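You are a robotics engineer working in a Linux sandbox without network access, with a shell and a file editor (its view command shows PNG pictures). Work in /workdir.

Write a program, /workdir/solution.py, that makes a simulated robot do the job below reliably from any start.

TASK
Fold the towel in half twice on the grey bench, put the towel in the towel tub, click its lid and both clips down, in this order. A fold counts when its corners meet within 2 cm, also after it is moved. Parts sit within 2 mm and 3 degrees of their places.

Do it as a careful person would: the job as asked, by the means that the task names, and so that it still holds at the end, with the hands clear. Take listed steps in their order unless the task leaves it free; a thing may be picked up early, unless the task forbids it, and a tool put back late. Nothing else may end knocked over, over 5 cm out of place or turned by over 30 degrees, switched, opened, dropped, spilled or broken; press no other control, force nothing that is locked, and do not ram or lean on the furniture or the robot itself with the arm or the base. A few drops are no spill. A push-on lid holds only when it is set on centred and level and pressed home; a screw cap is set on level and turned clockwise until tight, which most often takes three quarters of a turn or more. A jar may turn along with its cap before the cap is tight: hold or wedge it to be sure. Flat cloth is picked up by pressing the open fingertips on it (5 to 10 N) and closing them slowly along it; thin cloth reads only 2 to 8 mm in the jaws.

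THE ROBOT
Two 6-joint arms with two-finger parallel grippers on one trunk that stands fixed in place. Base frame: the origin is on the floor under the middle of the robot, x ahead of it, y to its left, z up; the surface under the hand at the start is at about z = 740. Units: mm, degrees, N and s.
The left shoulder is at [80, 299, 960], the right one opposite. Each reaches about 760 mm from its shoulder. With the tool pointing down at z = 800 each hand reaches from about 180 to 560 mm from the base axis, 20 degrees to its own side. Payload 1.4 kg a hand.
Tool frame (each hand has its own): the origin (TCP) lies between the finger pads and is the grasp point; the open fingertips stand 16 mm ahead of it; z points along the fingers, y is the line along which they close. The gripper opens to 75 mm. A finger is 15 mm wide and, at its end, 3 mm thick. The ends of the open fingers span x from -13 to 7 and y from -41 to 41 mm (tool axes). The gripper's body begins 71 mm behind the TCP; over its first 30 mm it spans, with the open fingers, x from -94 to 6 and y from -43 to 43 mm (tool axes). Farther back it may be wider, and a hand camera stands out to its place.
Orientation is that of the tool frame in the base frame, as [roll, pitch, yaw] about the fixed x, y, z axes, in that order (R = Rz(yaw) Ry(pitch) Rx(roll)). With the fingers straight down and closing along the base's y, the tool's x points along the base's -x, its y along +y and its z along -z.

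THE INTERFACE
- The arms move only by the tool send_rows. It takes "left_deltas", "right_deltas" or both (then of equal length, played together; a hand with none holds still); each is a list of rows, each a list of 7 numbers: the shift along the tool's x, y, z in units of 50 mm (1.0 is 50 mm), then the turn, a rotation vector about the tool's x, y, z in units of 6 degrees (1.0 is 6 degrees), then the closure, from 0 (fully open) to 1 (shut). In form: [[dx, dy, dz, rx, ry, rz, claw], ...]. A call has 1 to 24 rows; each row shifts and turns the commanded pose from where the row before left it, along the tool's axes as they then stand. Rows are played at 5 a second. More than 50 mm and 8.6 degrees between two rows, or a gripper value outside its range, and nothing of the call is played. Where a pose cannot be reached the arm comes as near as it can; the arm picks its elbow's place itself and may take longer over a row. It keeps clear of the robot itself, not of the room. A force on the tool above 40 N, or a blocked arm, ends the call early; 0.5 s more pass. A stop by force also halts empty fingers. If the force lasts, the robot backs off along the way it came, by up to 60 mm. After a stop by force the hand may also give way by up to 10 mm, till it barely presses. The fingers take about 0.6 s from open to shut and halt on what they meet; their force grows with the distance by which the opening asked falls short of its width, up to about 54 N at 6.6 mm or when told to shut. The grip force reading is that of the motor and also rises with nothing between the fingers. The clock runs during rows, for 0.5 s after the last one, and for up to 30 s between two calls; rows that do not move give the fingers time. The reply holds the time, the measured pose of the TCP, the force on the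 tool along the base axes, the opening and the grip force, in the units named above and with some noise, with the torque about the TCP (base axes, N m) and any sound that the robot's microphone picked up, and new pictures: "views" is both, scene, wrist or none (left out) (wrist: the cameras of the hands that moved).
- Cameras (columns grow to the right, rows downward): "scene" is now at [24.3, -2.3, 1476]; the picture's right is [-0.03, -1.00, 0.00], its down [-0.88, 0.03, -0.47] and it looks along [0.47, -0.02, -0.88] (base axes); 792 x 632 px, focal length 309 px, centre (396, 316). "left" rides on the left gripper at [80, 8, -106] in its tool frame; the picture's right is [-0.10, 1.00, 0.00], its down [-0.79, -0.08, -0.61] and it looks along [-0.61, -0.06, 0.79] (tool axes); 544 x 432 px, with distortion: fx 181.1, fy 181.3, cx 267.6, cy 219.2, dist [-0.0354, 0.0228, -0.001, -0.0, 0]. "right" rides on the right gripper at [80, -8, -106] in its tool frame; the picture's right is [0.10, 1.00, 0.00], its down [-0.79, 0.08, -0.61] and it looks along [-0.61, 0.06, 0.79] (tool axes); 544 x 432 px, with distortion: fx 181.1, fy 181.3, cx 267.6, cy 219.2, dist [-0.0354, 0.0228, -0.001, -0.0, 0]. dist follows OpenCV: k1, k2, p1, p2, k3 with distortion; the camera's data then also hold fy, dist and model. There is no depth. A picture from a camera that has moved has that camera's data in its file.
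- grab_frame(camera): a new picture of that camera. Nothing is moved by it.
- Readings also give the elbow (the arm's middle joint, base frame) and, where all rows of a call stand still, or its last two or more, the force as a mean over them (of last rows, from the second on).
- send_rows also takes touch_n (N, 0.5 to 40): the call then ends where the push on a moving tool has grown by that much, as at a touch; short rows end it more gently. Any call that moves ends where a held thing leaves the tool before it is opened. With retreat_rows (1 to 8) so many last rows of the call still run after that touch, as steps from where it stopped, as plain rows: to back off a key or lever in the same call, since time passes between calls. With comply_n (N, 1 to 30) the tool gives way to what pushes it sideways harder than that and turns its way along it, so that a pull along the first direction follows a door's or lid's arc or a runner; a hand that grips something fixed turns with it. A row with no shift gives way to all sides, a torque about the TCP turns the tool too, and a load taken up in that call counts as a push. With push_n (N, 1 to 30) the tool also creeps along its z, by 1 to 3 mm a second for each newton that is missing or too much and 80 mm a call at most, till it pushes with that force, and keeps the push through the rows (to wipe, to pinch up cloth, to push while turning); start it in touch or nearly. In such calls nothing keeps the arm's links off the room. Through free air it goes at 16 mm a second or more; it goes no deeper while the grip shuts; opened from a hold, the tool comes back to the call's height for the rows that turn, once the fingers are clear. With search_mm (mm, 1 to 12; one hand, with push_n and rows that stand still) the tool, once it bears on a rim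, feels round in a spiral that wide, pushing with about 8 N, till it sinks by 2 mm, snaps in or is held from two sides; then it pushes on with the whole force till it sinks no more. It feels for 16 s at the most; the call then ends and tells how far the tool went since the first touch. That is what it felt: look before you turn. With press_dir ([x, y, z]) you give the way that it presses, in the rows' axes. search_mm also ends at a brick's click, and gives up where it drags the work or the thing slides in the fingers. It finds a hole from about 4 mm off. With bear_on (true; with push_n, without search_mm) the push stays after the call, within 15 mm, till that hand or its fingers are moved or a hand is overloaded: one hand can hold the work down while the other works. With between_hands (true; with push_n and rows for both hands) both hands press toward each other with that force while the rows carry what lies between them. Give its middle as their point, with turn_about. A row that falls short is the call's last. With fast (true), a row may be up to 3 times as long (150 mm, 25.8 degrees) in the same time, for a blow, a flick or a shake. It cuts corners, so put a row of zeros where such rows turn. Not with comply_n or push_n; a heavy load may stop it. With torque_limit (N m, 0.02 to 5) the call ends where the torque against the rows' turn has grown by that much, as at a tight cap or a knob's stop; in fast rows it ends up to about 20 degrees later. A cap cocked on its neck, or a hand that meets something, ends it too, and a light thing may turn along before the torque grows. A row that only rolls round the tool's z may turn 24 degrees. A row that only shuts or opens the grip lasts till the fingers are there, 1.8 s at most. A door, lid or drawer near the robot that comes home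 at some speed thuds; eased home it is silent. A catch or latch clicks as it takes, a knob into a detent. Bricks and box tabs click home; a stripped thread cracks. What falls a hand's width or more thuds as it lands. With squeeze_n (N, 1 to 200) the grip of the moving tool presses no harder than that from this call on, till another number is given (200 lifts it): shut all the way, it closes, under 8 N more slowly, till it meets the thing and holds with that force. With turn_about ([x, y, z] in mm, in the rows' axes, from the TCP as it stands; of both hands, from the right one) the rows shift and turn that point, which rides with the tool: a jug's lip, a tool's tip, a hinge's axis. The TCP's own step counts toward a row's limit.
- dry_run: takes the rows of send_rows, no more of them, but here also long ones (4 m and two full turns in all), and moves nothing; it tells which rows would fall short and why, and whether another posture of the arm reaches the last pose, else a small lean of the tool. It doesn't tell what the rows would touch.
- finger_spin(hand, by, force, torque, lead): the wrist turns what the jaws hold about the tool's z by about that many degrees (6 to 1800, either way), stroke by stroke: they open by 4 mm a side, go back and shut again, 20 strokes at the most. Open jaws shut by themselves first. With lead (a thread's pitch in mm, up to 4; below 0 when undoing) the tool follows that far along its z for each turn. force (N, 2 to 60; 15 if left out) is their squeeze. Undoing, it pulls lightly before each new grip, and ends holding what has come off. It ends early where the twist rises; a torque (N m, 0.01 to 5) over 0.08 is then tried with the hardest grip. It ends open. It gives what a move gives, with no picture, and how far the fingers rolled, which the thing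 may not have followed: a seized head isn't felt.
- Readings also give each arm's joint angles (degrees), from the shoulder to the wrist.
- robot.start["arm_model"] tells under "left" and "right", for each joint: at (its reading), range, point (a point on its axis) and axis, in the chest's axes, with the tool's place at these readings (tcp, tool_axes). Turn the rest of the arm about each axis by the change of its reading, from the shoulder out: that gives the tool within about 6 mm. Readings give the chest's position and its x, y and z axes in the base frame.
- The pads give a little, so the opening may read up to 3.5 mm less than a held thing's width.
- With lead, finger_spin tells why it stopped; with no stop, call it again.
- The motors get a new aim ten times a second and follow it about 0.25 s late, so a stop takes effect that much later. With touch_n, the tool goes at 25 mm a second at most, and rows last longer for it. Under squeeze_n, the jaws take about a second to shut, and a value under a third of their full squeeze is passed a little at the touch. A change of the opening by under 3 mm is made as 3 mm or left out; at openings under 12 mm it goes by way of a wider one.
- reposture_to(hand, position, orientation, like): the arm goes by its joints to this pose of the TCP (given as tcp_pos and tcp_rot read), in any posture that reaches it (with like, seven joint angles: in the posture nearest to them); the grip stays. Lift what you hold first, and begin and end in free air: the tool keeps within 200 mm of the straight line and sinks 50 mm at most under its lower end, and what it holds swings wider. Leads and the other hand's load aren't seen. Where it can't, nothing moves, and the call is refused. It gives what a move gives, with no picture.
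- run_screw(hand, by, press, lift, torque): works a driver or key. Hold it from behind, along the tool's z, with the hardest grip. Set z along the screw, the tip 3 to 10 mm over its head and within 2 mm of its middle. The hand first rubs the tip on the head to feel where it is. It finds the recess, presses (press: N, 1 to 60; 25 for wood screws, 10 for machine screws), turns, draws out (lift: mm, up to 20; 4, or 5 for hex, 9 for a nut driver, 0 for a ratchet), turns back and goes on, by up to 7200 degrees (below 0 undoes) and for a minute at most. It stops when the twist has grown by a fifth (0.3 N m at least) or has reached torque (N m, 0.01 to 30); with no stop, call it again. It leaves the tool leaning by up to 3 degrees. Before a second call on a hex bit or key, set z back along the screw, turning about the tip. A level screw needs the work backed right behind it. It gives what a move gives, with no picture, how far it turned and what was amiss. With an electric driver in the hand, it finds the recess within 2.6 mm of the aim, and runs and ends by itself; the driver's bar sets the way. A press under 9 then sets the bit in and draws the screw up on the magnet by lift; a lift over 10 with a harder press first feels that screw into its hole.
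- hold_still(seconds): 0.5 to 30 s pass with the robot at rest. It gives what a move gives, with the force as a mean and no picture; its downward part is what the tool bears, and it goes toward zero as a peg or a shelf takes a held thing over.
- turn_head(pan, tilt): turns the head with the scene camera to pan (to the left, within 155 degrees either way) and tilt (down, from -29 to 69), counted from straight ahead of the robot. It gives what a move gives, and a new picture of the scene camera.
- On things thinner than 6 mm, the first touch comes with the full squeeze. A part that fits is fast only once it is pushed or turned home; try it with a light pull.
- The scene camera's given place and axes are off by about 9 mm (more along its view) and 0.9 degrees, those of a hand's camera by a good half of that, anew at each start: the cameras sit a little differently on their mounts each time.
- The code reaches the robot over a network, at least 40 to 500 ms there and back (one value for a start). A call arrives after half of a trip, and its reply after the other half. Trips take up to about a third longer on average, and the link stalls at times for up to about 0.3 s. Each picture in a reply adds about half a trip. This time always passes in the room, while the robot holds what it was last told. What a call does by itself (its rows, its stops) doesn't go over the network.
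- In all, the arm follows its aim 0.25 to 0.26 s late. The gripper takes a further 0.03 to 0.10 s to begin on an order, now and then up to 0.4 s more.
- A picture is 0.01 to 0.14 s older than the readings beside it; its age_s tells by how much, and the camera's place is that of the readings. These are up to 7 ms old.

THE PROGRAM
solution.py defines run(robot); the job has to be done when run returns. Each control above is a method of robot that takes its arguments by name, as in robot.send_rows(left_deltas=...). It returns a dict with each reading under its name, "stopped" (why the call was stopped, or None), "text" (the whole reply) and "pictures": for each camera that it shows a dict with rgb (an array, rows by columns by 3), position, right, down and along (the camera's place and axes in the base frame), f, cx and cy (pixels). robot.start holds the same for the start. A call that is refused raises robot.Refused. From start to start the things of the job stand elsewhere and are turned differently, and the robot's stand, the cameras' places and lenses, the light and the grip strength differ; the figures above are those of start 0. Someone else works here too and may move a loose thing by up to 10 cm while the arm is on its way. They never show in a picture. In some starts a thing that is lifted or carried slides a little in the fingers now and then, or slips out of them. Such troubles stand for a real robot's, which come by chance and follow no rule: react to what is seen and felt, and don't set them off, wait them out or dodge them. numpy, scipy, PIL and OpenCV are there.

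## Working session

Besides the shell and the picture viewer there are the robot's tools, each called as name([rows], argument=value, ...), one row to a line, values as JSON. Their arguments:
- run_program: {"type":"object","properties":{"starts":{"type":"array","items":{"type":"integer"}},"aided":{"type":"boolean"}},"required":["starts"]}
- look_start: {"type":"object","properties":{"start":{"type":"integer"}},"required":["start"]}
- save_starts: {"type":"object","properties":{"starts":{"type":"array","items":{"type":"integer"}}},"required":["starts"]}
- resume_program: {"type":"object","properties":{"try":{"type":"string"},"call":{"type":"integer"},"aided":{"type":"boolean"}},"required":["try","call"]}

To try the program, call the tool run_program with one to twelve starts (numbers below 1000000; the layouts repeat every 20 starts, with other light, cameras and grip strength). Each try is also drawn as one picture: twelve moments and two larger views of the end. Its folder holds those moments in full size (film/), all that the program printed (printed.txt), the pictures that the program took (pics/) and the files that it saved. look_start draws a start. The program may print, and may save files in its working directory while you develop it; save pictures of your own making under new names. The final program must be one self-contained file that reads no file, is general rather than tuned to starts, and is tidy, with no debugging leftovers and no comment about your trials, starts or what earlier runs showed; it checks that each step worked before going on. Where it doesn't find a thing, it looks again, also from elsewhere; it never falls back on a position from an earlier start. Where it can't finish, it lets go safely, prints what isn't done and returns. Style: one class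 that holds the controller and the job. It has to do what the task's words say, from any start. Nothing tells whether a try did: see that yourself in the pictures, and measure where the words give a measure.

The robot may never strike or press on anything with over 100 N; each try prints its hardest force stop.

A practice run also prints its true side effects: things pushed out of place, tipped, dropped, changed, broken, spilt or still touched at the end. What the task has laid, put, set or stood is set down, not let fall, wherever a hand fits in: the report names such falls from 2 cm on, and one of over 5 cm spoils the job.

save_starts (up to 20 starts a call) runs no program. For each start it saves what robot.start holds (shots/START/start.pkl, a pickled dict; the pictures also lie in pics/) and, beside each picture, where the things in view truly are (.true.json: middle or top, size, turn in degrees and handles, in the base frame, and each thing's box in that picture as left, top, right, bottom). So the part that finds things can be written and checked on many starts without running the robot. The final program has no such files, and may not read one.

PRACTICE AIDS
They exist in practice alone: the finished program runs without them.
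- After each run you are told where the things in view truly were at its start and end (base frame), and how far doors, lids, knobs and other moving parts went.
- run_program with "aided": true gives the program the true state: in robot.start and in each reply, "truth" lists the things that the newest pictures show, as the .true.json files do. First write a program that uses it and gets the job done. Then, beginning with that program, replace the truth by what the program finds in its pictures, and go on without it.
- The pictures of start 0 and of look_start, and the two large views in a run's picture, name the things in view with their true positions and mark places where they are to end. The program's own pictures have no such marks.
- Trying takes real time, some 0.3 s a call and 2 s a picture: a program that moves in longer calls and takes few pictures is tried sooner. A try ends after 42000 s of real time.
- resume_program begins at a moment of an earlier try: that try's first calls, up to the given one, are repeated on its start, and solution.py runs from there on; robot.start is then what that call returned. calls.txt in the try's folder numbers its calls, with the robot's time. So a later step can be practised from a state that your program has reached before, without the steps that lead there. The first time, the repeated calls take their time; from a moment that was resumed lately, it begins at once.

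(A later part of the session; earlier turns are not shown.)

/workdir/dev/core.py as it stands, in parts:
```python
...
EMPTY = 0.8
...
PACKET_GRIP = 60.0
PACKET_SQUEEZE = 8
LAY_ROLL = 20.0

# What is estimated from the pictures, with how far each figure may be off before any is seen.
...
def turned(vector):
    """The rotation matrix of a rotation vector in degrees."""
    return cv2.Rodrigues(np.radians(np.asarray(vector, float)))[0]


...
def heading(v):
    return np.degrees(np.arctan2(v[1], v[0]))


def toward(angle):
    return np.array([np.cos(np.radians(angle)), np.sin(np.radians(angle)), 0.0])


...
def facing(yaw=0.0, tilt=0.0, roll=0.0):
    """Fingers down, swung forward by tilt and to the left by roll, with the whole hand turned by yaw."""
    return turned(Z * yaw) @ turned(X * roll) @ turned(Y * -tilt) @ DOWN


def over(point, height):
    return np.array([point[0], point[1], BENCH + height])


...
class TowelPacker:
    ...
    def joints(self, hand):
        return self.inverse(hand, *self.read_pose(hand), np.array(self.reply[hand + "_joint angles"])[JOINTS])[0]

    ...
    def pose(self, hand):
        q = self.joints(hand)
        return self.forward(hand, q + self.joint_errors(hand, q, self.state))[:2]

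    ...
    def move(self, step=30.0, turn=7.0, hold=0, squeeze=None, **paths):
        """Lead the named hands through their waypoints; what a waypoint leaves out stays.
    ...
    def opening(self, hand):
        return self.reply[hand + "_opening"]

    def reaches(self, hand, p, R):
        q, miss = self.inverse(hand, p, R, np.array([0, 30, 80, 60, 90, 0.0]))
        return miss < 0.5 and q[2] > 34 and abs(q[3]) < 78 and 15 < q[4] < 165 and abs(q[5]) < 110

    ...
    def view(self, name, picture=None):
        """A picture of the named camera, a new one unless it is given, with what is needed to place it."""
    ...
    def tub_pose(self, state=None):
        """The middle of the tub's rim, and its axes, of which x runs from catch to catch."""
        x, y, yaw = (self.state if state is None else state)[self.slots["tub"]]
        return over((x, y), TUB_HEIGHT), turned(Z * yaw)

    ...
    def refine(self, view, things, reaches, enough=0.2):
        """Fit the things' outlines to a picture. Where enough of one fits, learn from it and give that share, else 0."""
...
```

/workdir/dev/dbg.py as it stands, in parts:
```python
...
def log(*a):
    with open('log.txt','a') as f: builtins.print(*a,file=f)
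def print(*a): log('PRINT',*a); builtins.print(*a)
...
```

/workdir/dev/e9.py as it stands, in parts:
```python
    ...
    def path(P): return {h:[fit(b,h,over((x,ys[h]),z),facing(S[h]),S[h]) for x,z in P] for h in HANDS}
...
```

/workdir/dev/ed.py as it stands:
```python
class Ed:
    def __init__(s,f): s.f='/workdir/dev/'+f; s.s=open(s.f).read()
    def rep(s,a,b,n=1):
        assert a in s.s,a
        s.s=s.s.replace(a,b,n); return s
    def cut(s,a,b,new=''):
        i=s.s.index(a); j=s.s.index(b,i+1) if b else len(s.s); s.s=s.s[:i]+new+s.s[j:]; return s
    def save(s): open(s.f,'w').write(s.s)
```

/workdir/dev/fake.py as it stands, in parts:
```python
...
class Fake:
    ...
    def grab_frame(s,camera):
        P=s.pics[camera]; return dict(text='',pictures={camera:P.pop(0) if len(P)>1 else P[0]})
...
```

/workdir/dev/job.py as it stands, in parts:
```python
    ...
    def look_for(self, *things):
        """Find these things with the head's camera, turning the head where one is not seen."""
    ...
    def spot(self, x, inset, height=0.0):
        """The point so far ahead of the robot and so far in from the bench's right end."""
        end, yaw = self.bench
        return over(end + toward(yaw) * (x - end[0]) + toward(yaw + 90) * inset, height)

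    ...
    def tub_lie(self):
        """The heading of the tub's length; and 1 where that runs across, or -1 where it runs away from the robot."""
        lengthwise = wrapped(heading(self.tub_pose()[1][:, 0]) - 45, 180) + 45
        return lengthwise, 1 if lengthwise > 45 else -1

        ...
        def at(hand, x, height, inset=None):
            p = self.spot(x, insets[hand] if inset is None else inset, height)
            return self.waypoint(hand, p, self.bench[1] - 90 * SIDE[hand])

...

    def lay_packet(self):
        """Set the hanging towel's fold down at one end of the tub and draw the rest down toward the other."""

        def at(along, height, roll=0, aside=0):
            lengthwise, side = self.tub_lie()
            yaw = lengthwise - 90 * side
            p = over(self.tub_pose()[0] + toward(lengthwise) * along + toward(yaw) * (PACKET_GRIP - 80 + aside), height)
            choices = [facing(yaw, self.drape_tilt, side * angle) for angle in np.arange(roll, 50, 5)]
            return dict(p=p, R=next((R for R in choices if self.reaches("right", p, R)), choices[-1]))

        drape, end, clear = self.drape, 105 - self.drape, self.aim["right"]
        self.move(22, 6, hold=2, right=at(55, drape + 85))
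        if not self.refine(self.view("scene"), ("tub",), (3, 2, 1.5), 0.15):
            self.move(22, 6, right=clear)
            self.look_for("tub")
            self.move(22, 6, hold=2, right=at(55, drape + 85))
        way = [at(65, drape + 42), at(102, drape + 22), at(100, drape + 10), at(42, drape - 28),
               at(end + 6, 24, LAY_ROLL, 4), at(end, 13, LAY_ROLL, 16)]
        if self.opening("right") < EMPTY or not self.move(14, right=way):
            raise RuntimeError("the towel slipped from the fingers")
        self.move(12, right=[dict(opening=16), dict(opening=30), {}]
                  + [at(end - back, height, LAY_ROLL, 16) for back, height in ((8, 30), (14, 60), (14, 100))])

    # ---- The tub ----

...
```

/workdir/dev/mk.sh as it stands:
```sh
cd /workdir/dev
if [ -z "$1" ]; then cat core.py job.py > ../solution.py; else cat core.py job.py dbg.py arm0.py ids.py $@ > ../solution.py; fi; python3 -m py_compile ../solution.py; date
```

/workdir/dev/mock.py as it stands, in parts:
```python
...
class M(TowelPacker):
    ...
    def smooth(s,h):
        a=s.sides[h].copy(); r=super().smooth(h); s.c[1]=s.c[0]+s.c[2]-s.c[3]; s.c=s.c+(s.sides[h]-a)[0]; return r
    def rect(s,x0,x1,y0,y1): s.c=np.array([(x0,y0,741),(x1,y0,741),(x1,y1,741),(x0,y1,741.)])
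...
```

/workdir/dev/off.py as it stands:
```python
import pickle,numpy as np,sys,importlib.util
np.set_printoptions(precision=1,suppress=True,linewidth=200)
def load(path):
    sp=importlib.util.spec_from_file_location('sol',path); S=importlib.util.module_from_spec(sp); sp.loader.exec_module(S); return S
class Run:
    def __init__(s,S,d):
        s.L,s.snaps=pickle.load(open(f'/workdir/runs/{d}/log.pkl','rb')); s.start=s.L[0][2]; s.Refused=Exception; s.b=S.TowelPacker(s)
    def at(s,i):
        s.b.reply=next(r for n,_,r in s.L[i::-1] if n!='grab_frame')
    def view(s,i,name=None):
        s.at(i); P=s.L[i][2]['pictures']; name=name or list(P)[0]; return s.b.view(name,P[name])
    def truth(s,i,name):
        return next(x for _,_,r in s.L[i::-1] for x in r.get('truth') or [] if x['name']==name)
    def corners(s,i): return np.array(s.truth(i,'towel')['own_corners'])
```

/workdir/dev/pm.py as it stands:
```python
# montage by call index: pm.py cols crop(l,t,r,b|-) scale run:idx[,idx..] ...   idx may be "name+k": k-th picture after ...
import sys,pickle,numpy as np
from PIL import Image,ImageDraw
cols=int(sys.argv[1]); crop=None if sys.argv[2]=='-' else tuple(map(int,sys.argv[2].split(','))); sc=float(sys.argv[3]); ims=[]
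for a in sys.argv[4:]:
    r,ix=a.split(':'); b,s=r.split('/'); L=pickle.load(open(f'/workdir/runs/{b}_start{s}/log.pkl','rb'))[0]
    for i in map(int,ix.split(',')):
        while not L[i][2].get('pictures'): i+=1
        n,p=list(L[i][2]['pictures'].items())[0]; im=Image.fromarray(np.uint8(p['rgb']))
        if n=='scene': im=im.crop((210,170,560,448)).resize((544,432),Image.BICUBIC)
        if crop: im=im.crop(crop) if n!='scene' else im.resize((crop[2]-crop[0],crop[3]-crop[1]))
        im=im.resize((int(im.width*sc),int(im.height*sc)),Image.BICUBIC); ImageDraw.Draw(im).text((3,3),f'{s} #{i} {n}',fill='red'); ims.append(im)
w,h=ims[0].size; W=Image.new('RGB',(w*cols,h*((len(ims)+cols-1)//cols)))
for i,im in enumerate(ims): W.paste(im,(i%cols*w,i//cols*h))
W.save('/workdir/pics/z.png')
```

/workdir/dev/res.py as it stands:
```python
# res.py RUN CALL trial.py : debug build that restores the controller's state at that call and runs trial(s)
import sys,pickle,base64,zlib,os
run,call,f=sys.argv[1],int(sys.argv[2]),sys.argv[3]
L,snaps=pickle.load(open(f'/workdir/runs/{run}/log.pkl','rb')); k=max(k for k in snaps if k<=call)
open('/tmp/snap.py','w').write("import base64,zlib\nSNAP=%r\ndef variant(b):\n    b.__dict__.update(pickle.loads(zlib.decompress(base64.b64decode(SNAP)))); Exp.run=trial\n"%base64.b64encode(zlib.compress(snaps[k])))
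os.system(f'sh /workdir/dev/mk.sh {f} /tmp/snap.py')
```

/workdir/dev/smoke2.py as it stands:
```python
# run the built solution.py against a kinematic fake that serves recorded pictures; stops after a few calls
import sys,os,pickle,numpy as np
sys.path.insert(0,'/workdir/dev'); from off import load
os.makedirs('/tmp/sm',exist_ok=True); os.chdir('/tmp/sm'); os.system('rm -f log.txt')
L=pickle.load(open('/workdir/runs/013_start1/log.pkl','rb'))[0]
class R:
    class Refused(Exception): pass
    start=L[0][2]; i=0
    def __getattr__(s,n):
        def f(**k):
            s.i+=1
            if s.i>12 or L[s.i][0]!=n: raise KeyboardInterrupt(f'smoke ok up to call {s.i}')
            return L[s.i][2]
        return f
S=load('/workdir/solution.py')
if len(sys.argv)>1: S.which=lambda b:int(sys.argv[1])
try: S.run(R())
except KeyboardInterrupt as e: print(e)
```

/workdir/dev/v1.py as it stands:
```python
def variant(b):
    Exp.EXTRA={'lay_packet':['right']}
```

```bash
cd /workdir/dev; cut -c1-170 ../runs/022_start55/log.txt; python3 pm.py 4 130,20,430,290 1.3 022/55:2,3,7,9
```

```text
   >> 1 ['right hand out of reach: row 12 (row 12: joint 6 at its end (1 is at the shoulder); short by 9.0 mm and 6.0 degrees)']
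#3 t147 r58 lay_packet  r(495 -104 243) e25 o4.7 | d 9 6 48 51 x52 c0(491 -157 995) c3(452 -133 979) top 996 tub(454 -93 769 1.0 0) lid(430 184 750 -84 0) clips 100 100
    refine (scene (tub) 0.58)(459 -98 0.78)
#7 t155 r140 lay_packet  r(414 -100 21.3) e13 o4.7 | d 11 1 7 13 x12 c0(388 -155 767) c3(383 -150 765) top 774
#9 t159 r164 lay_packet  r(392 -102 100) e3 o29.7 | d 9 3 13 20 x17 c0(383 -161 759) c3(379 -157 747) top 767
PRINT [3. 8. 4.] [ -4.   4. -12.] [ -6.   6. -14.]
END d 9 3 13 20 x17 c0(383 -161 759) c3(379 -157 747) top 767 tub(454 -93 769 1.0 0) lid(430 184 750 -84 0) clips 100 100
```

View /workdir/pics/z.png

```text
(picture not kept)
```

```bash
cd /workdir/dev && cat > h1.py <<'E'
import sys,re,glob,os; sys.path.insert(0,'/workdir/dev')
from off import *
os.system('cat /workdir/dev/core.py /workdir/dev/job.py > /tmp/m.py'); S=load('/tmp/m.py'); globals().update({k:v for k,v in vars(S).items() if not k.startswith('__')})
for b in sys.argv[1:]:
  for d in sorted(glob.glob(f'/workdir/runs/{b}_start*'),key=lambda d:int(d.split('start')[1])):
    R=Run(S,d.split('/')[-1]); B=R.b; txt=open(d+'/log.txt').read(); s=d.split('start')[1]
    I=lambda n:[int(m) for m in re.findall(r'#(\d+) t\d+ r\d+ %s  '%n,txt)]
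    if len(I('lay_packet'))<3: continue
    o=[s]
    for i in(I('take_packet')[-3],I('take_packet')[-1],I('lay_packet')[-3]):
        B.__dict__.update(pickle.loads(R.snaps[i])); R.at(i); tip,A=B.pose('right'); yaw=heading(A[:,1])-90 if i==I('lay_packet')[-3] else 0
        yaw=90*round(yaw/90); c=(R.corners(i)-tip)@turned(Z*yaw); o.append(' '.join('(%d %d %d)'%tuple(v) for v in c[[1,2]]).ljust(24))
    print(*o,yaw,B.joints('right').astype(int))
E
python3 h1.py 019 020
```

```text
20 (-47 -22 5) (-52 -19 12) (-47 0 24) (-46 24 20)   (-43 -7 22) (-46 15 21)  0 [41 29 64 72 94 43]
21 (-58 -8 -26) (-52 -18 21) (-54 -22 -22) (-57 14 19) (-52 -23 -27) (-55 10 17) 0 [43 35 54 76 95 45]
23 (-58 -27 -5) (-60 -19 19) (-56 -18 18) (-50 29 16) (-52 -15 15) (-43 28 12) 0 [33 27 66 75 97 32]
24 (-59 -14 -2) (-61 -11 11) (-64 -7 12) (-61 28 11)  (-62 -12 12) (-57 27 10) 0 [36 23 71 74 96 34]
26 (-59 -25 -4) (-59 -13 18) (-60 -5 22) (-48 34 13)  (-52 2 20) (-40 38 8)    -270 [ 24  30  63  77  76 -60]
30 (-45 -14 1) (-38 -17 27) (-53 -5 13) (-43 20 30)  (-62 2 11) (-51 18 28)   0 [37 22 72 70 98 30]
31 (-54 -26 0) (-59 -19 12) (-57 -4 23) (-56 19 21)  (-49 8 21) (-36 45 4)    -270 [ 27  27  67  71  80 -60]
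32 (-41 0 1) (16 18 6)      (-51 0 13) (5 17 -3)     (-54 -16 12) (-2 10 -1)  0 [42 28 63 68 95 39]
35 (-44 -18 -13) (-53 -15 24) (-47 -18 11) (-55 24 32) (-35 -20 16) (-43 34 24) 90 [ 24  37  56  67  80 -61]
37 (-41 -8 -2) (-33 -11 15) (-48 1 9) (-39 10 17)    (-50 -4 8) (-41 7 15)    0 [34 21 72 70 98 34]
38 (-51 -15 -2) (-54 -15 13) (-55 -18 7) (-56 22 16)  (-51 -27 0) (-59 13 14)  0 [42 36 51 74 92 40]
39 (-37 -22 3) (-44 -1 9)   (-48 8 24) (-50 22 6)    (-53 2 21) (-56 15 4)    0 [35 21 73 71 98 31]
41 (-51 -21 0) (-55 -14 11) (-53 -7 16) (-53 20 12)  (-50 -12 13) (-52 13 11) 0 [44 35 53 77 95 44]
42 (-52 -33 -2) (-60 -20 16) (-52 -10 23) (-55 12 20) (-49 -11 20) (-53 12 16) 0 [38 25 69 74 99 36]
43 (-54 -26 -2) (-62 -20 10) (-54 -11 16) (-56 13 14) (-47 -13 13) (-51 7 12)  0 [33 26 67 75 97 32]
47 (-50 -15 -1) (-60 -6 12) (-52 -2 16) (-60 14 14)  (-38 6 16) (-44 30 8)    90 [ 24  28  64  78  78 -61]
49 (-36 -18 0) (-66 -19 5)  (-35 -6 8) (-59 19 7)    (-28 -10 5) (-55 5 8)    0 [40 37 50 79 92 46]
50 (-39 -17 3) (-37 -4 25)  (-51 5 17) (-45 23 18)   (-58 2 15) (-52 19 16)   0 [38 19 76 70 99 31]
51 (-58 -26 -3) (-62 -21 10) (-59 -15 17) (-60 18 15) (-55 3 15) (-49 37 5)    -270 [ 27  29  64  73  80 -60]
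52 (-18 28 -3) (-40 2 14)   (-29 10 -21) (-49 34 8)  (-34 1 -18) (-58 20 12)  0 [43 28 62 69 95 39]
55 (-54 -9 -1) (-56 -5 12)  (-57 -9 11) (-56 28 14)  (-49 7 9) (-32 42 -2)    -270 [ 24  36  52  71  80 -63]
58 (-50 -11 -2) (-51 -11 16) (-47 -24 8) (-51 33 7)   (-47 -29 0) (-58 19 8)   0 [41 36 52 73 91 40]
59 (-41 -15 -1) (-43 -11 9) (-49 -11 13) (-52 9 15)  (-51 -12 11) (-53 5 13)  0 [35 20 74 71 97 30]
```

```bash
cd /workdir/dev && cat > h2.py <<'E'
import sys,re,glob,os; sys.path.insert(0,'/workdir/dev')
from off import *
os.system('cat /workdir/dev/core.py /workdir/dev/job.py > /tmp/m.py'); S=load('/tmp/m.py'); globals().update({k:v for k,v in vars(S).items() if not k.startswith('__')})
for b in sys.argv[1:]:
  for d in sorted(glob.glob(f'/workdir/runs/{b}_start*'),key=lambda d:int(d.split('start')[1])):
    R=Run(S,d.split('/')[-1]); B=R.b; txt=open(d+'/log.txt').read(); s=d.split('start')[1]
    I=lambda n:[int(m) for m in re.findall(r'#(\d+) t\d+ r\d+ %s  '%n,txt)]
    if len(I('take_packet'))<5: continue
    a,b_,c,e=I('take_packet')[-5:-1]; ye=R.truth(0,'grey bench')['top'][1]-650
    B.__dict__.update(pickle.loads(R.snaps[c])); R.at(c); tip,A=B.pose('right'); err=B.spot(tip[0],0)[1]-ye
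    f=lambda v:' '.join('%3d'%x for x in v)
    print(s,'enderr %2d'%err,'pk',f(B.packet[1]),'| y',f(R.corners(a)[[1,0,3,2],1]-ye),'z',f(R.corners(a)[[1,2],2]-740),'| tip',f([tip[1]-ye,tip[2]-740]),'| y',f(R.corners(c)[[1,0,3,2],1]-ye),'z',f(R.corners(c)[[1,2],2]-740),B.opening('right'))
E
python3 h2.py 019 020
```

```text
20 enderr  0 pk -25 155 | y -18 -21 -22 -17 z  -5   9 | tip  -1   3 | y -24 -26 -27 -21 z   9  16 8.1
21 enderr -2 pk -24 151 | y -16 -16 -26 -15 z -24   8 | tip  -4   2 | y -13 -15 -29 -23 z -24  24 8.1
23 enderr  3 pk -27 156 | y -19 -23 -24 -19 z  -4  11 | tip   3   8 | y -24 -28 -27 -16 z   3  28 4.4
24 enderr -2 pk -27 155 | y -17 -21 -23 -17 z  -2  12 | tip  -5   6 | y -20 -23 -23 -17 z   4  18 4.6
26 enderr -3 pk -23 155 | y -22 -24 -23 -19 z  -6  11 | tip  -1   8 | y -27 -29 -24 -15 z   4  27 4.8
30 enderr -5 pk -30 154 | y -14 -18 -32 -28 z  -4   1 | tip  -5   4 | y -20 -24 -34 -23 z   6  32 4.3
31 enderr  1 pk -26 154 | y -21 -24 -24 -16 z  -4  14 | tip   1   7 | y -25 -24 -24 -18 z   7  20 5.0
32 enderr -10 pk -36 152 | y  -8 -23 -15  13 z   0   7 | tip -15  -3 | y -16 -32 -24   3 z  -2   3 12.0
35 enderr -7 pk -27 145 | y -20 -25 -28 -22 z -15   1 | tip  -8   4 | y -27 -34 -30 -24 z  -9  29 6.5
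37 enderr -2 pk -32 160 | y  -6  -8 -31 -15 z   1  14 | tip  -3   5 | y -12 -13 -35 -15 z   3  21 4.4
38 enderr  0 pk -28 157 | y -11 -17 -25 -17 z   0  12 | tip   0   5 | y -16 -22 -25 -16 z   3  19 4.4
39 enderr -5 pk -27 157 | y -27 -22 -24  -6 z  -7  11 | tip  -7   5 | y -30 -21 -20  -9 z   9  15 4.8
41 enderr -1 pk -21 158 | y -18 -20 -19 -14 z  -2  13 | tip  -1   7 | y -23 -24 -22 -16 z   8  19 4.8
42 enderr  4 pk -24 157 | y -19 -21 -18 -14 z  -4  13 | tip   5   7 | y -28 -27 -21 -15 z   5  24 4.9
43 enderr  5 pk -21 158 | y -16 -21 -19 -15 z  -2  12 | tip   3   9 | y -23 -26 -22 -17 z   7  20 4.8
47 enderr -4 pk -21 158 | y -18 -20 -17 -10 z  -2  17 | tip  -5   7 | y -21 -22 -17 -12 z   6  20 4.8
49 enderr  5 pk -31 157 | y -18 -23 -23 -19 z  -3   4 | tip   1   8 | y -17 -22 -22 -18 z   8  14 4.8
50 enderr -5 pk -26 156 | y -18 -21 -22 -16 z  -2  13 | tip  -5   3 | y -23 -23 -18 -10 z   7  29 4.7
51 enderr  2 pk -22 158 | y -17 -22 -20 -15 z  -1   8 | tip   2   8 | y -24 -29 -25 -19 z   5  19 4.7
52 enderr -9 pk -21 157 | y  20 -18 -17 -11 z   1   5 | tip -14   4 | y  14 -25 -20 -12 z   1  19 4.4
55 enderr -8 pk -21 157 | y -16 -21 -22 -15 z  -1  13 | tip -12   7 | y -22 -26 -24 -18 z   6  20 4.8
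57 enderr -6 pk -31 159 | y -26 -25 -18  -4 z -14   8 | tip  -9   3 | y -30 -21 -16  -3 z   5  16 14.7
58 enderr -2 pk -24 159 | y  -9 -15 -20 -12 z   1  16 | tip  -1   5 | y -13 -19 -18 -13 z   3  22 4.7
59 enderr -3 pk -23 158 | y -17 -21 -21 -14 z  -2  15 | tip  -5   5 | y -21 -25 -23 -17 z   4  15 4.8
```

```bash
cd /workdir/dev && python3 - <<'E'
import sys,os
from off import *
S=load('/tmp/m.py'); globals().update({k:v for k,v in vars(S).items() if not k.startswith('__')})
R=Run(S,'022_start55'); B=R.b
print([l for l in R.L[1][2]['text'].split('\n') if 'reach' in l])
for i in(0,1,2,5,6,8):
    n,k,r=R.L[i]; print(i,n,len(k.get('right_deltas',[])),r.get('right_joint angles'),r.get('right_tcp_pos'),r.get('right_tcp_rot'))
print(np.array(R.L[2][1]['right_deltas'])[[0,1,2,-3,-1]]*[50,50,50,6,6,6,1])
print(R.start['arm_model']['right']['range'])
L=pickle.load(open('/workdir/runs/020_start55/log.pkl','rb'))[0]
print(L[58][2]['right_joint angles'],L[58][2]['right_tcp_pos'],L[58][2]['right_tcp_rot'],len(L[58][1]['right_deltas']),L[57][0],L[58][0])
E
```

```text
['right hand out of reach, approached as far as the arm can: row 12 (row 12: joint 6 at its end (1 is at the shoulder); short by 9.0 mm and 6.0 degrees)']
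0 start 0 [24.5, 37.0, 0.0, 52.7, 71.3, 80.8, -63.2] [506.0, -110.0, 994.8] [-166.5, 16.4, -88.8]
1 send_rows 18 [34.9, 18.0, 0.0, 87.9, 62.2, 76.8, -117.0] [407.9, -58.2, 966.6] [-163.3, 6.0, -25.9]
2 send_rows 6 [26.0, 29.8, 0.0, 65.0, 66.7, 79.0, -75.1] [485.1, -104.3, 992.8] [-164.3, 14.9, -75.1]
5 send_rows 24 [30.7, 27.4, 0.0, 120.1, 9.8, 83.8, -59.3] [411.1, -114.4, 786.4] [-163.0, 16.4, -86.3]
6 send_rows 3 [34.2, 28.6, 0.0, 124.7, 0.8, 86.8, -56.7] [401.3, -101.4, 771.3] [-159.5, 16.3, -85.4]
8 send_rows 12 [35.6, 14.3, 0.0, 121.9, 19.4, 86.9, -55.3] [380.7, -103.4, 850.1] [-161.1, 16.0, -85.7]
[[ 11.3   3.1  -5.5   1.2   0.9   8.4   1. ]
 [ 12.7   0.2  -5.4   1.2   0.9   8.4   1. ]
 [ 13.8  -3.6  -5.2   1.2   0.9   8.4   1. ]
 [ 14.4  -8.7  -4.8   1.3   0.9   8.4   1. ]
 [ 11.4 -12.7  -3.9   1.3   0.9   8.4   1. ]]
[[-148.0, 173.0], [-88.0, 118.0], [0.0, 0.0], [2.0, 175.0], [-88.0, 88.0], [2.0, 178.0], [-118.0, 118.0]]Traceback (most recent call last):
  File "<stdin>", line 11, in <module>
KeyError: 'right_joint angles'
```

```bash
cd /workdir/dev && cat > t2.py <<'E'
def trial(s):
    def at(along,height,roll=0,aside=0):
        lengthwise,side=s.tub_lie(); yaw=lengthwise-90*side
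        p=over(s.tub_pose()[0]+toward(lengthwise)*along+toward(yaw)*(PACKET_GRIP-70+aside),height)
        ch=[facing(yaw,s.drape_tilt,side*a) for a in np.arange(roll,70,5)]
        return dict(p=p,R=next((R for R in ch if s.reaches("right",p,R)),ch[0]))
    def show():
        s.robot.grab_frame(camera='right'); c=np.array(s.robot.truth['towel']['own_corners']); log('T',c[0]-s.pose('right')[0],*(c[[1,3,2]]-c[0]),s.joints('right'))
    d=s.drape; end=105-d
    s.move(14,right=[at(65,d+42),at(102,d+22),at(100,d+10),at(42,d-28,20)]); show()
    s.move(14,right=[at(end+32,80,50)]); show()
    s.move(14,right=[at(end+14,46,50)]); show()
    s.move(14,right=[at(end+4,24,30),at(end,13,20)]); show()
    s.move(12,right=[dict(opening=16),dict(opening=30),{}]+[at(end-b,h,20) for b,h in((8,30),(14,60),(14,100))]); show()
E
python3 res.py 020_start55 58 t2.py
```

```text
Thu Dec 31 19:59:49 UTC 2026
```

resume_program(try="020_start55", call=57, aided=true)

```text
start 55: the program ran to its end; ended at 156 s after 11 calls; force stops 0; side effects: none; picture: runs/023_start55/film.png
truly, at the start (base frame, mm): towel middle [518.0, -155.0, 742.0], its own corners [[375.0, -332.0, 743.0], [656.0, -332.0, 741.0], [667.0, 20.0, 741.0], [372.0, 21.0, 741.0]], 94% lying open; grey bench top [569.0, 300.0, 740.0], turned -90.0 degrees; towel tub top [696.0, 251.0, 744.0], turned 6.0 degrees; towel tub middle [696.0, 251.0, 769.0], turned 6.0 degrees; blue tub lid middle [429.0, 185.0, 758.0], turned -84.0 degrees; left tub clip middle [416.0, 316.0, 754.0], turned to 99.9 degrees (shut 0.0, open 100.0); right tub clip middle [442.0, 53.0, 754.0], turned to 99.9 degrees (shut 0.0, open 100.0); crumpled t-shirt middle [472.0, 495.0, 770.0], its own corners (two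 of the hem, then the upper outer ends) [[395.0, 515.0, 742.0], [461.0, 466.0, 744.0], [460.0, 409.0, 741.0], [417.0, 584.0, 741.0]], the middle of its top edge [571.0, 470.0, 749.0], 18% lying open
truly, at the end (base frame, mm): towel middle [462.0, -97.0, 750.0], its own corners [[379.0, -164.0, 747.0], [382.0, -158.0, 749.0], [372.0, -160.0, 745.0], [375.0, -162.0, 746.0]], 25% lying open; grey bench top [569.0, 300.0, 740.0], turned -90.0 degrees; towel tub top [454.0, -93.0, 744.0], turned 1.0 degrees; towel tub middle [454.0, -93.0, 769.0], turned 1.0 degrees; blue tub lid middle [429.0, 185.0, 758.0], turned -84.0 degrees; right tub clip middle [442.0, 53.0, 754.0], turned to 99.9 degrees (shut 0.0, open 100.0); crumpled t-shirt middle [472.0, 495.0, 770.0], its own corners (two of the hem, then the upper outer ends) [[395.0, 515.0, 742.0], [461.0, 466.0, 744.0], [460.0, 409.0, 741.0], [417.0, 584.0, 741.0]], the middle of its top edge [571.0, 470.0, 749.0], 18% lying open; left tub clip middle [416.0, 316.0, 754.0], turned to 99.9 degrees (shut 0.0, open 100.0); folded orange t-shirt middle [472.0, 785.0, 771.0], turned -89.0 degrees; folded orange t-shirt middle [481.0, 778.0, 750.0], turned -91.0 degrees
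truly, parts that move: left tub clip turns from 0 (shut) to 100 (open) degrees: 99.9 at the start, 99.9 to 99.9 on the way, 99.9 at the end; right tub clip turns from 0 (shut) to 100 (open) degrees: 99.9 at the start, 99.9 to 99.9 on the way, 99.9 at the end
```

```bash
cd /workdir/dev; grep '^T\|>>' ../runs/023_start55/log.txt; python3 pm.py 5 130,20,430,290 1.05 023/55:2,4,6,8,10
```

```text
T [-22.  -54.1   8.4] [12.  4.  0.] [-15.  10.  -6.] [-17.  15. -12.] [ 25.9  30.2  91.5  35.3  82.9 -63. ]
T [-28.1 -50.   -8.8] [9. 3. 8.] [-11.  19. -16.] [ -7.  29. -24.] [ 38.3  21.2 142.7 -33.3 102.6 -62.9]
T [-22.8 -55.3  -5.2] [7. 5. 4.] [-6.  5. -6.] [-12.  33. -28.] [ 40.5  28.1 146.3 -43.6 104.3 -61.7]
T [-25.  -53.8   6.5] [6. 9. 3.] [-4.  4. -1.] [-8.  7. -4.] [ 33.7  28.1 126.4  -0.8  86.8 -56.5]
T [-10.8 -52.2 -88.8] [3. 6. 2.] [-4.  2. -1.] [-7.  4. -2.] [ 34.4  13.7 123.2  19.   86.6 -55.3]
```

View /workdir/pics/z.png

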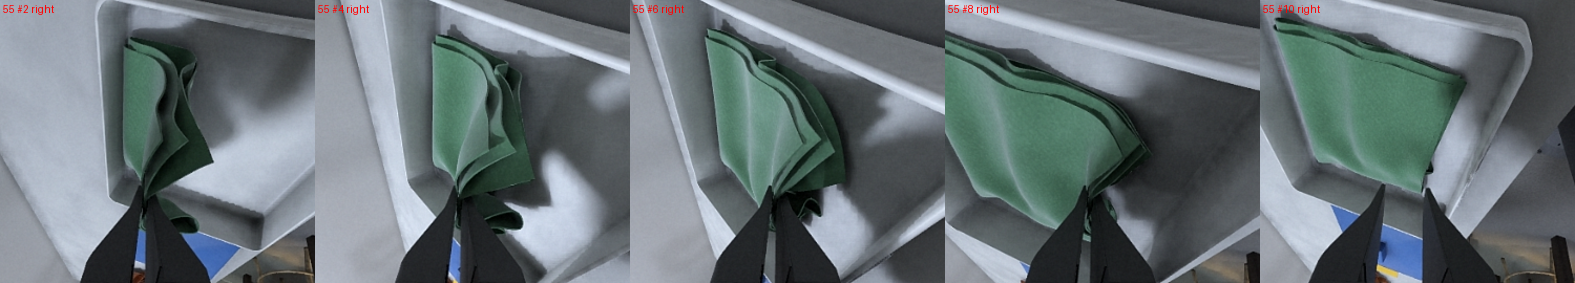

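```bash
cd /workdir/dev && python3 - <<'E'
s=open('t2.py').read()
s=s.replace('at(42,d-28,20)]); show()','at(42,d-28,15),at(end+40,80,36)]); show()').replace("    s.move(14,right=[at(end+32,80,50)]); show()\n","").replace('at(end+14,46,50)','at(end+11,40,36)').replace('at(end+4,24,30)','at(end+4,24,28)')
open('t2.py','w').write(s)
E
python3 res.py 020_start55 58 t2.py
```

```text
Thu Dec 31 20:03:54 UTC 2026
```

resume_program(try="020_start55", call=57, aided=true)

```text
start 55: the program ran to its end; ended at 155 s after 9 calls; force stops 0; side effects: none; picture: runs/024_start55/film.png
truly, at the start (base frame, mm): towel middle [518.0, -155.0, 742.0], its own corners [[375.0, -332.0, 743.0], [656.0, -332.0, 741.0], [667.0, 20.0, 741.0], [372.0, 21.0, 741.0]], 94% lying open; grey bench top [569.0, 300.0, 740.0], turned -90.0 degrees; towel tub top [696.0, 251.0, 744.0], turned 6.0 degrees; towel tub middle [696.0, 251.0, 769.0], turned 6.0 degrees; blue tub lid middle [429.0, 185.0, 758.0], turned -84.0 degrees; left tub clip middle [416.0, 316.0, 754.0], turned to 99.9 degrees (shut 0.0, open 100.0); right tub clip middle [442.0, 53.0, 754.0], turned to 99.9 degrees (shut 0.0, open 100.0); crumpled t-shirt middle [472.0, 495.0, 770.0], its own corners (two of the hem, then the upper outer ends) [[395.0, 515.0, 742.0], [461.0, 466.0, 744.0], [460.0, 409.0, 741.0], [417.0, 584.0, 741.0]], the middle of its top edge [571.0, 470.0, 749.0], 18% lying open
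truly, at the end (base frame, mm): towel middle [464.0, -95.0, 748.0], its own corners [[380.0, -163.0, 748.0], [384.0, -156.0, 750.0], [374.0, -161.0, 745.0], [371.0, -161.0, 747.0]], 26% lying open; grey bench top [569.0, 300.0, 740.0], turned -90.0 degrees; towel tub top [454.0, -93.0, 744.0], turned 1.0 degrees; towel tub middle [454.0, -93.0, 769.0], turned 1.0 degrees; blue tub lid middle [429.0, 185.0, 758.0], turned -84.0 degrees; right tub clip middle [442.0, 53.0, 754.0], turned to 99.9 degrees (shut 0.0, open 100.0); crumpled t-shirt middle [472.0, 495.0, 770.0], its own corners (two of the hem, then the upper outer ends) [[395.0, 515.0, 742.0], [461.0, 466.0, 744.0], [460.0, 409.0, 741.0], [417.0, 584.0, 741.0]], the middle of its top edge [571.0, 470.0, 749.0], 18% lying open; left tub clip middle [416.0, 316.0, 754.0], turned to 99.9 degrees (shut 0.0, open 100.0); folded orange t-shirt middle [472.0, 785.0, 771.0], turned -89.0 degrees; folded orange t-shirt middle [481.0, 778.0, 750.0], turned -91.0 degrees
truly, parts that move: left tub clip turns from 0 (shut) to 100 (open) degrees: 99.9 at the start, 99.9 to 99.9 on the way, 99.9 at the end; right tub clip turns from 0 (shut) to 100 (open) degrees: 99.9 at the start, 99.9 to 99.9 on the way, 99.9 at the end
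```

```bash
cd /workdir/dev; grep '^T\|>>' ../runs/024_start55/log.txt; python3 pm.py 5 130,20,430,290 1.05 024/55:2,4,6,8
```

```text
T [-25.8 -54.   -0.7] [8. 5. 3.] [-11.   9.  -6.] [-12.  15. -14.] [ 33.6  19.9 129.7  -6.8  93.4 -60.5]
T [-19.1 -57.3   2.9] [6. 6. 1.] [-14.   9.  -7.] [-17.  15. -15.] [ 37.   24.  137.5 -19.1  95.7 -58.1]
T [-24.4 -53.8   6.9] [5. 8. 2.] [-8.  6.  0.] [-7.  6. -4.] [ 33.3  28.2 125.9   0.1  86.1 -56.7]
T [ -8.  -52.  -87.4] [4. 7. 2.] [-9.  2. -1.] [-6.  2. -3.] [ 34.6  13.7 123.3  19.2  86.7 -55.2]
```

View /workdir/pics/z.png

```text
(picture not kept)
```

```bash
cd /workdir/dev && python3 - <<'E'
from ed import Ed
Ed('core.py').rep('LAY_ROLL = 20.0\n','').save()
j=Ed('job.py')
j.cut('    def lay_packet(','    # ---- The tub','''    def lay_packet(self):
        """Set the hanging towel's fold down at one end of the tub and draw the rest down toward the other."""

        def at(along, height, roll=0):
            lengthwise, side = self.tub_lie()
            yaw = lengthwise - 90 * side
            p = over(self.tub_pose()[0] + toward(lengthwise) * along + toward(yaw) * (PACKET_GRIP - 70), height)
            choices = [facing(yaw, self.drape_tilt, side * angle) for angle in np.arange(roll, 50, 5)]
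            return dict(p=p, R=next((R for R in choices if self.reaches("right", p, R)), choices[0]))

        drape, end, aside = self.drape, 105 - self.drape, self.aim["right"]
        self.move(22, 6, hold=2, right=at(55, drape + 85))
        if not self.refine(self.view("scene"), ("tub",), (3, 2, 1.5), 0.15):
            self.move(22, 6, right=aside)
            self.look_for("tub")
            self.move(22, 6, hold=2, right=at(55, drape + 85))
        way = [at(65, drape + 42), at(102, drape + 22), at(100, drape + 10), at(42, drape - 28, 15),
               at(end + 40, 80, 36), at(end + 11, 40, 36), at(end + 4, 24, 28), at(end, 13, 20)]
        if self.opening("right") < EMPTY or not self.move(14, right=way):
            raise RuntimeError("the towel slipped from the fingers")
        self.move(12, right=[dict(opening=16), dict(opening=30), {}, at(end - 8, 30, 20), at(end - 14, 60, 20), at(end - 14, 100, 20)])

''')
j.save()
E
sed -i 's/a=s.sides\[h\].copy(); r=super().smooth(h);/a=s.sides[h].copy(); r=super().smooth(h);/' mock.py; python3 mock.py 2>&1 | cut -c1-200 | sed "s/'set_lid: lid[^']*'//" ; sh mk.sh v1.py; python3 smoke2.py
```

```text
0 t221 home [-11.   0.] 0 ['lay_packet: T*[380. -65.] tilt 15/14', ]
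1 t220 home [-10.   0.] -0 ['lay_packet: T*[380. -40.] tilt 15/14', ]
2 t217 home [-10.   0.] -0 ['lay_packet: T*[ 380. -114.] tilt 15/14', ]
3 t236 home [-11.   0.] 0 ['second_fold: jump left [480.7 -40.2 887.8] [ -1.4 -16.5  30.1 -13.4   2.4   5.7]', 'lay_packet: T*[ 399. -138.] tilt 15/14', ]
4 t219 home [-13.   1.] -0 ['lay_packet: T*[ 380. -125.] tilt 15/14', ]
5 t232 home [-13.  -0.] 0 ['park: stand left [341.7 113.6 895.3]', 'lay_packet: T*[390. -30.] tilt 15/14', ]
6 t226 home [-12.   1.] -0 ['lay_packet: stand right [ 329.2 -121.8  802.5]', 'lay_packet: T*[ 380. -108.] tilt 15/14', ]
7 t225 home [-13.   1.] -0 ['lay_packet: stand right [ 329.2 -139.7  802.5]', 'lay_packet: T*[ 380. -126.] tilt 15/14', ]
8 t229 home [-10.  -0.] 0 ['lay_packet: stand right [321.9 -86.8 792.5]', 'lay_packet: T*[380. -73.] tilt 15/14', ]
9 t239 home [-12.  -0.] 0 ['lay_packet: T*[394. -30.] tilt 15/14', ]
10 t219 home [-10.  -0.] -0 ['lay_packet: T*[ 380. -133.] tilt 15/14', ]
11 t242 home [-12.   0.] -0 ['lay_packet: T*[ 397. -102.] tilt 15/14', ]
12 t221 home [-10.   0.] -0 ['lay_packet: T*[380. -65.] tilt 15/14', ]
13 t230 home [-12.  -0.] 0 ['lay_packet: T*[397. -30.] tilt 15/14', ]
14 t227 home [-13.   1.] -0 ['lay_packet: T*[390. -71.] tilt 15/14', ]
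15 t244 home [-11.   0.] -0 ['second_fold: jump left [503.6   5.7 887.8] [ -1.3 -16.7  30.6 -14.5   2.4   6.1]', 'lay_packet: T*[439. -97.] tilt 15/14', ]
16 t220 home [-10.   0.] -0 ['lay_packet: T*[380. -65.] tilt 15/14', ]
17 t221 home [-13.   1.] -0 ['lay_packet: T*[ 380. -138.] tilt 15/14', ]
18 t240 home [-12.  -0.] 0 ['lay_packet: T*[400. -30.] tilt 15/14', ]
19 t220 home [-11.   0.] -0 ['lay_packet: T*[ 380. -145.] tilt 15/14', ]
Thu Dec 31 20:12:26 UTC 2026
smoke ok up to call 9
```

```bash
cd /workdir; ls; ls dev; wc -l dev/core.py dev/job.py solution.py; ls runs | tail -8; cat dev/mk.sh; cat dev/v1.py
```

```text
__pycache__
dev
pics
runs
shots
solution.py
start0
tab.py
a1.py
a10.py
a11.py
a2.py
a3.py
a4.py
a5.py
a6.py
a7.py
a8.py
a9.py
arm0.py
b1.py
b2.py
b3.py
b4.py
b5.py
base0.py
base1.py
c.py
cl.py
core.py
core_013.py
core_017.py
core_018.py
core_019.py
core_020.py
core_old.py
d1.py
d2.py
d3.py
dbg.py
e1.py
e2.py
e3.py
e4.py
e5.py
e6.py
e7.py
e8.py
e9.py
ed.py
exp.py
f1.py
f2.py
f3.py
f4.py
f5.py
f6.py
fake.py
fb.py
grip.pkl
h1.py
h2.py
ids.py
job.py
job_013.py
job_017.py
job_018.py
job_019.py
job_020.py
kin.py
lid.py
mk.sh
mock.py
mont.py
mv.py
off.py
pl.sh
pm.py
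poses.pkl
r1.py
rel.py
res.py
sl.sh
sm.py
smoke.py
smoke2.py
t1.py
t2.py
tw.sh
v1.py
v2.py
v3.py
v4.py
vis.py
   570 dev/core.py
   648 dev/job.py
  1290 solution.py
  2508 total
020_start55
020_start57
020_start58
020_start59
021_start52
022_start55
023_start55
024_start55
cd /workdir/dev
if [ -z "$1" ]; then cat core.py job.py > ../solution.py; else cat core.py job.py dbg.py arm0.py ids.py $@ > ../solution.py; fi; python3 -m py_compile ../solution.py; date
def variant(b):
    Exp.EXTRA={'lay_packet':['right']}
```

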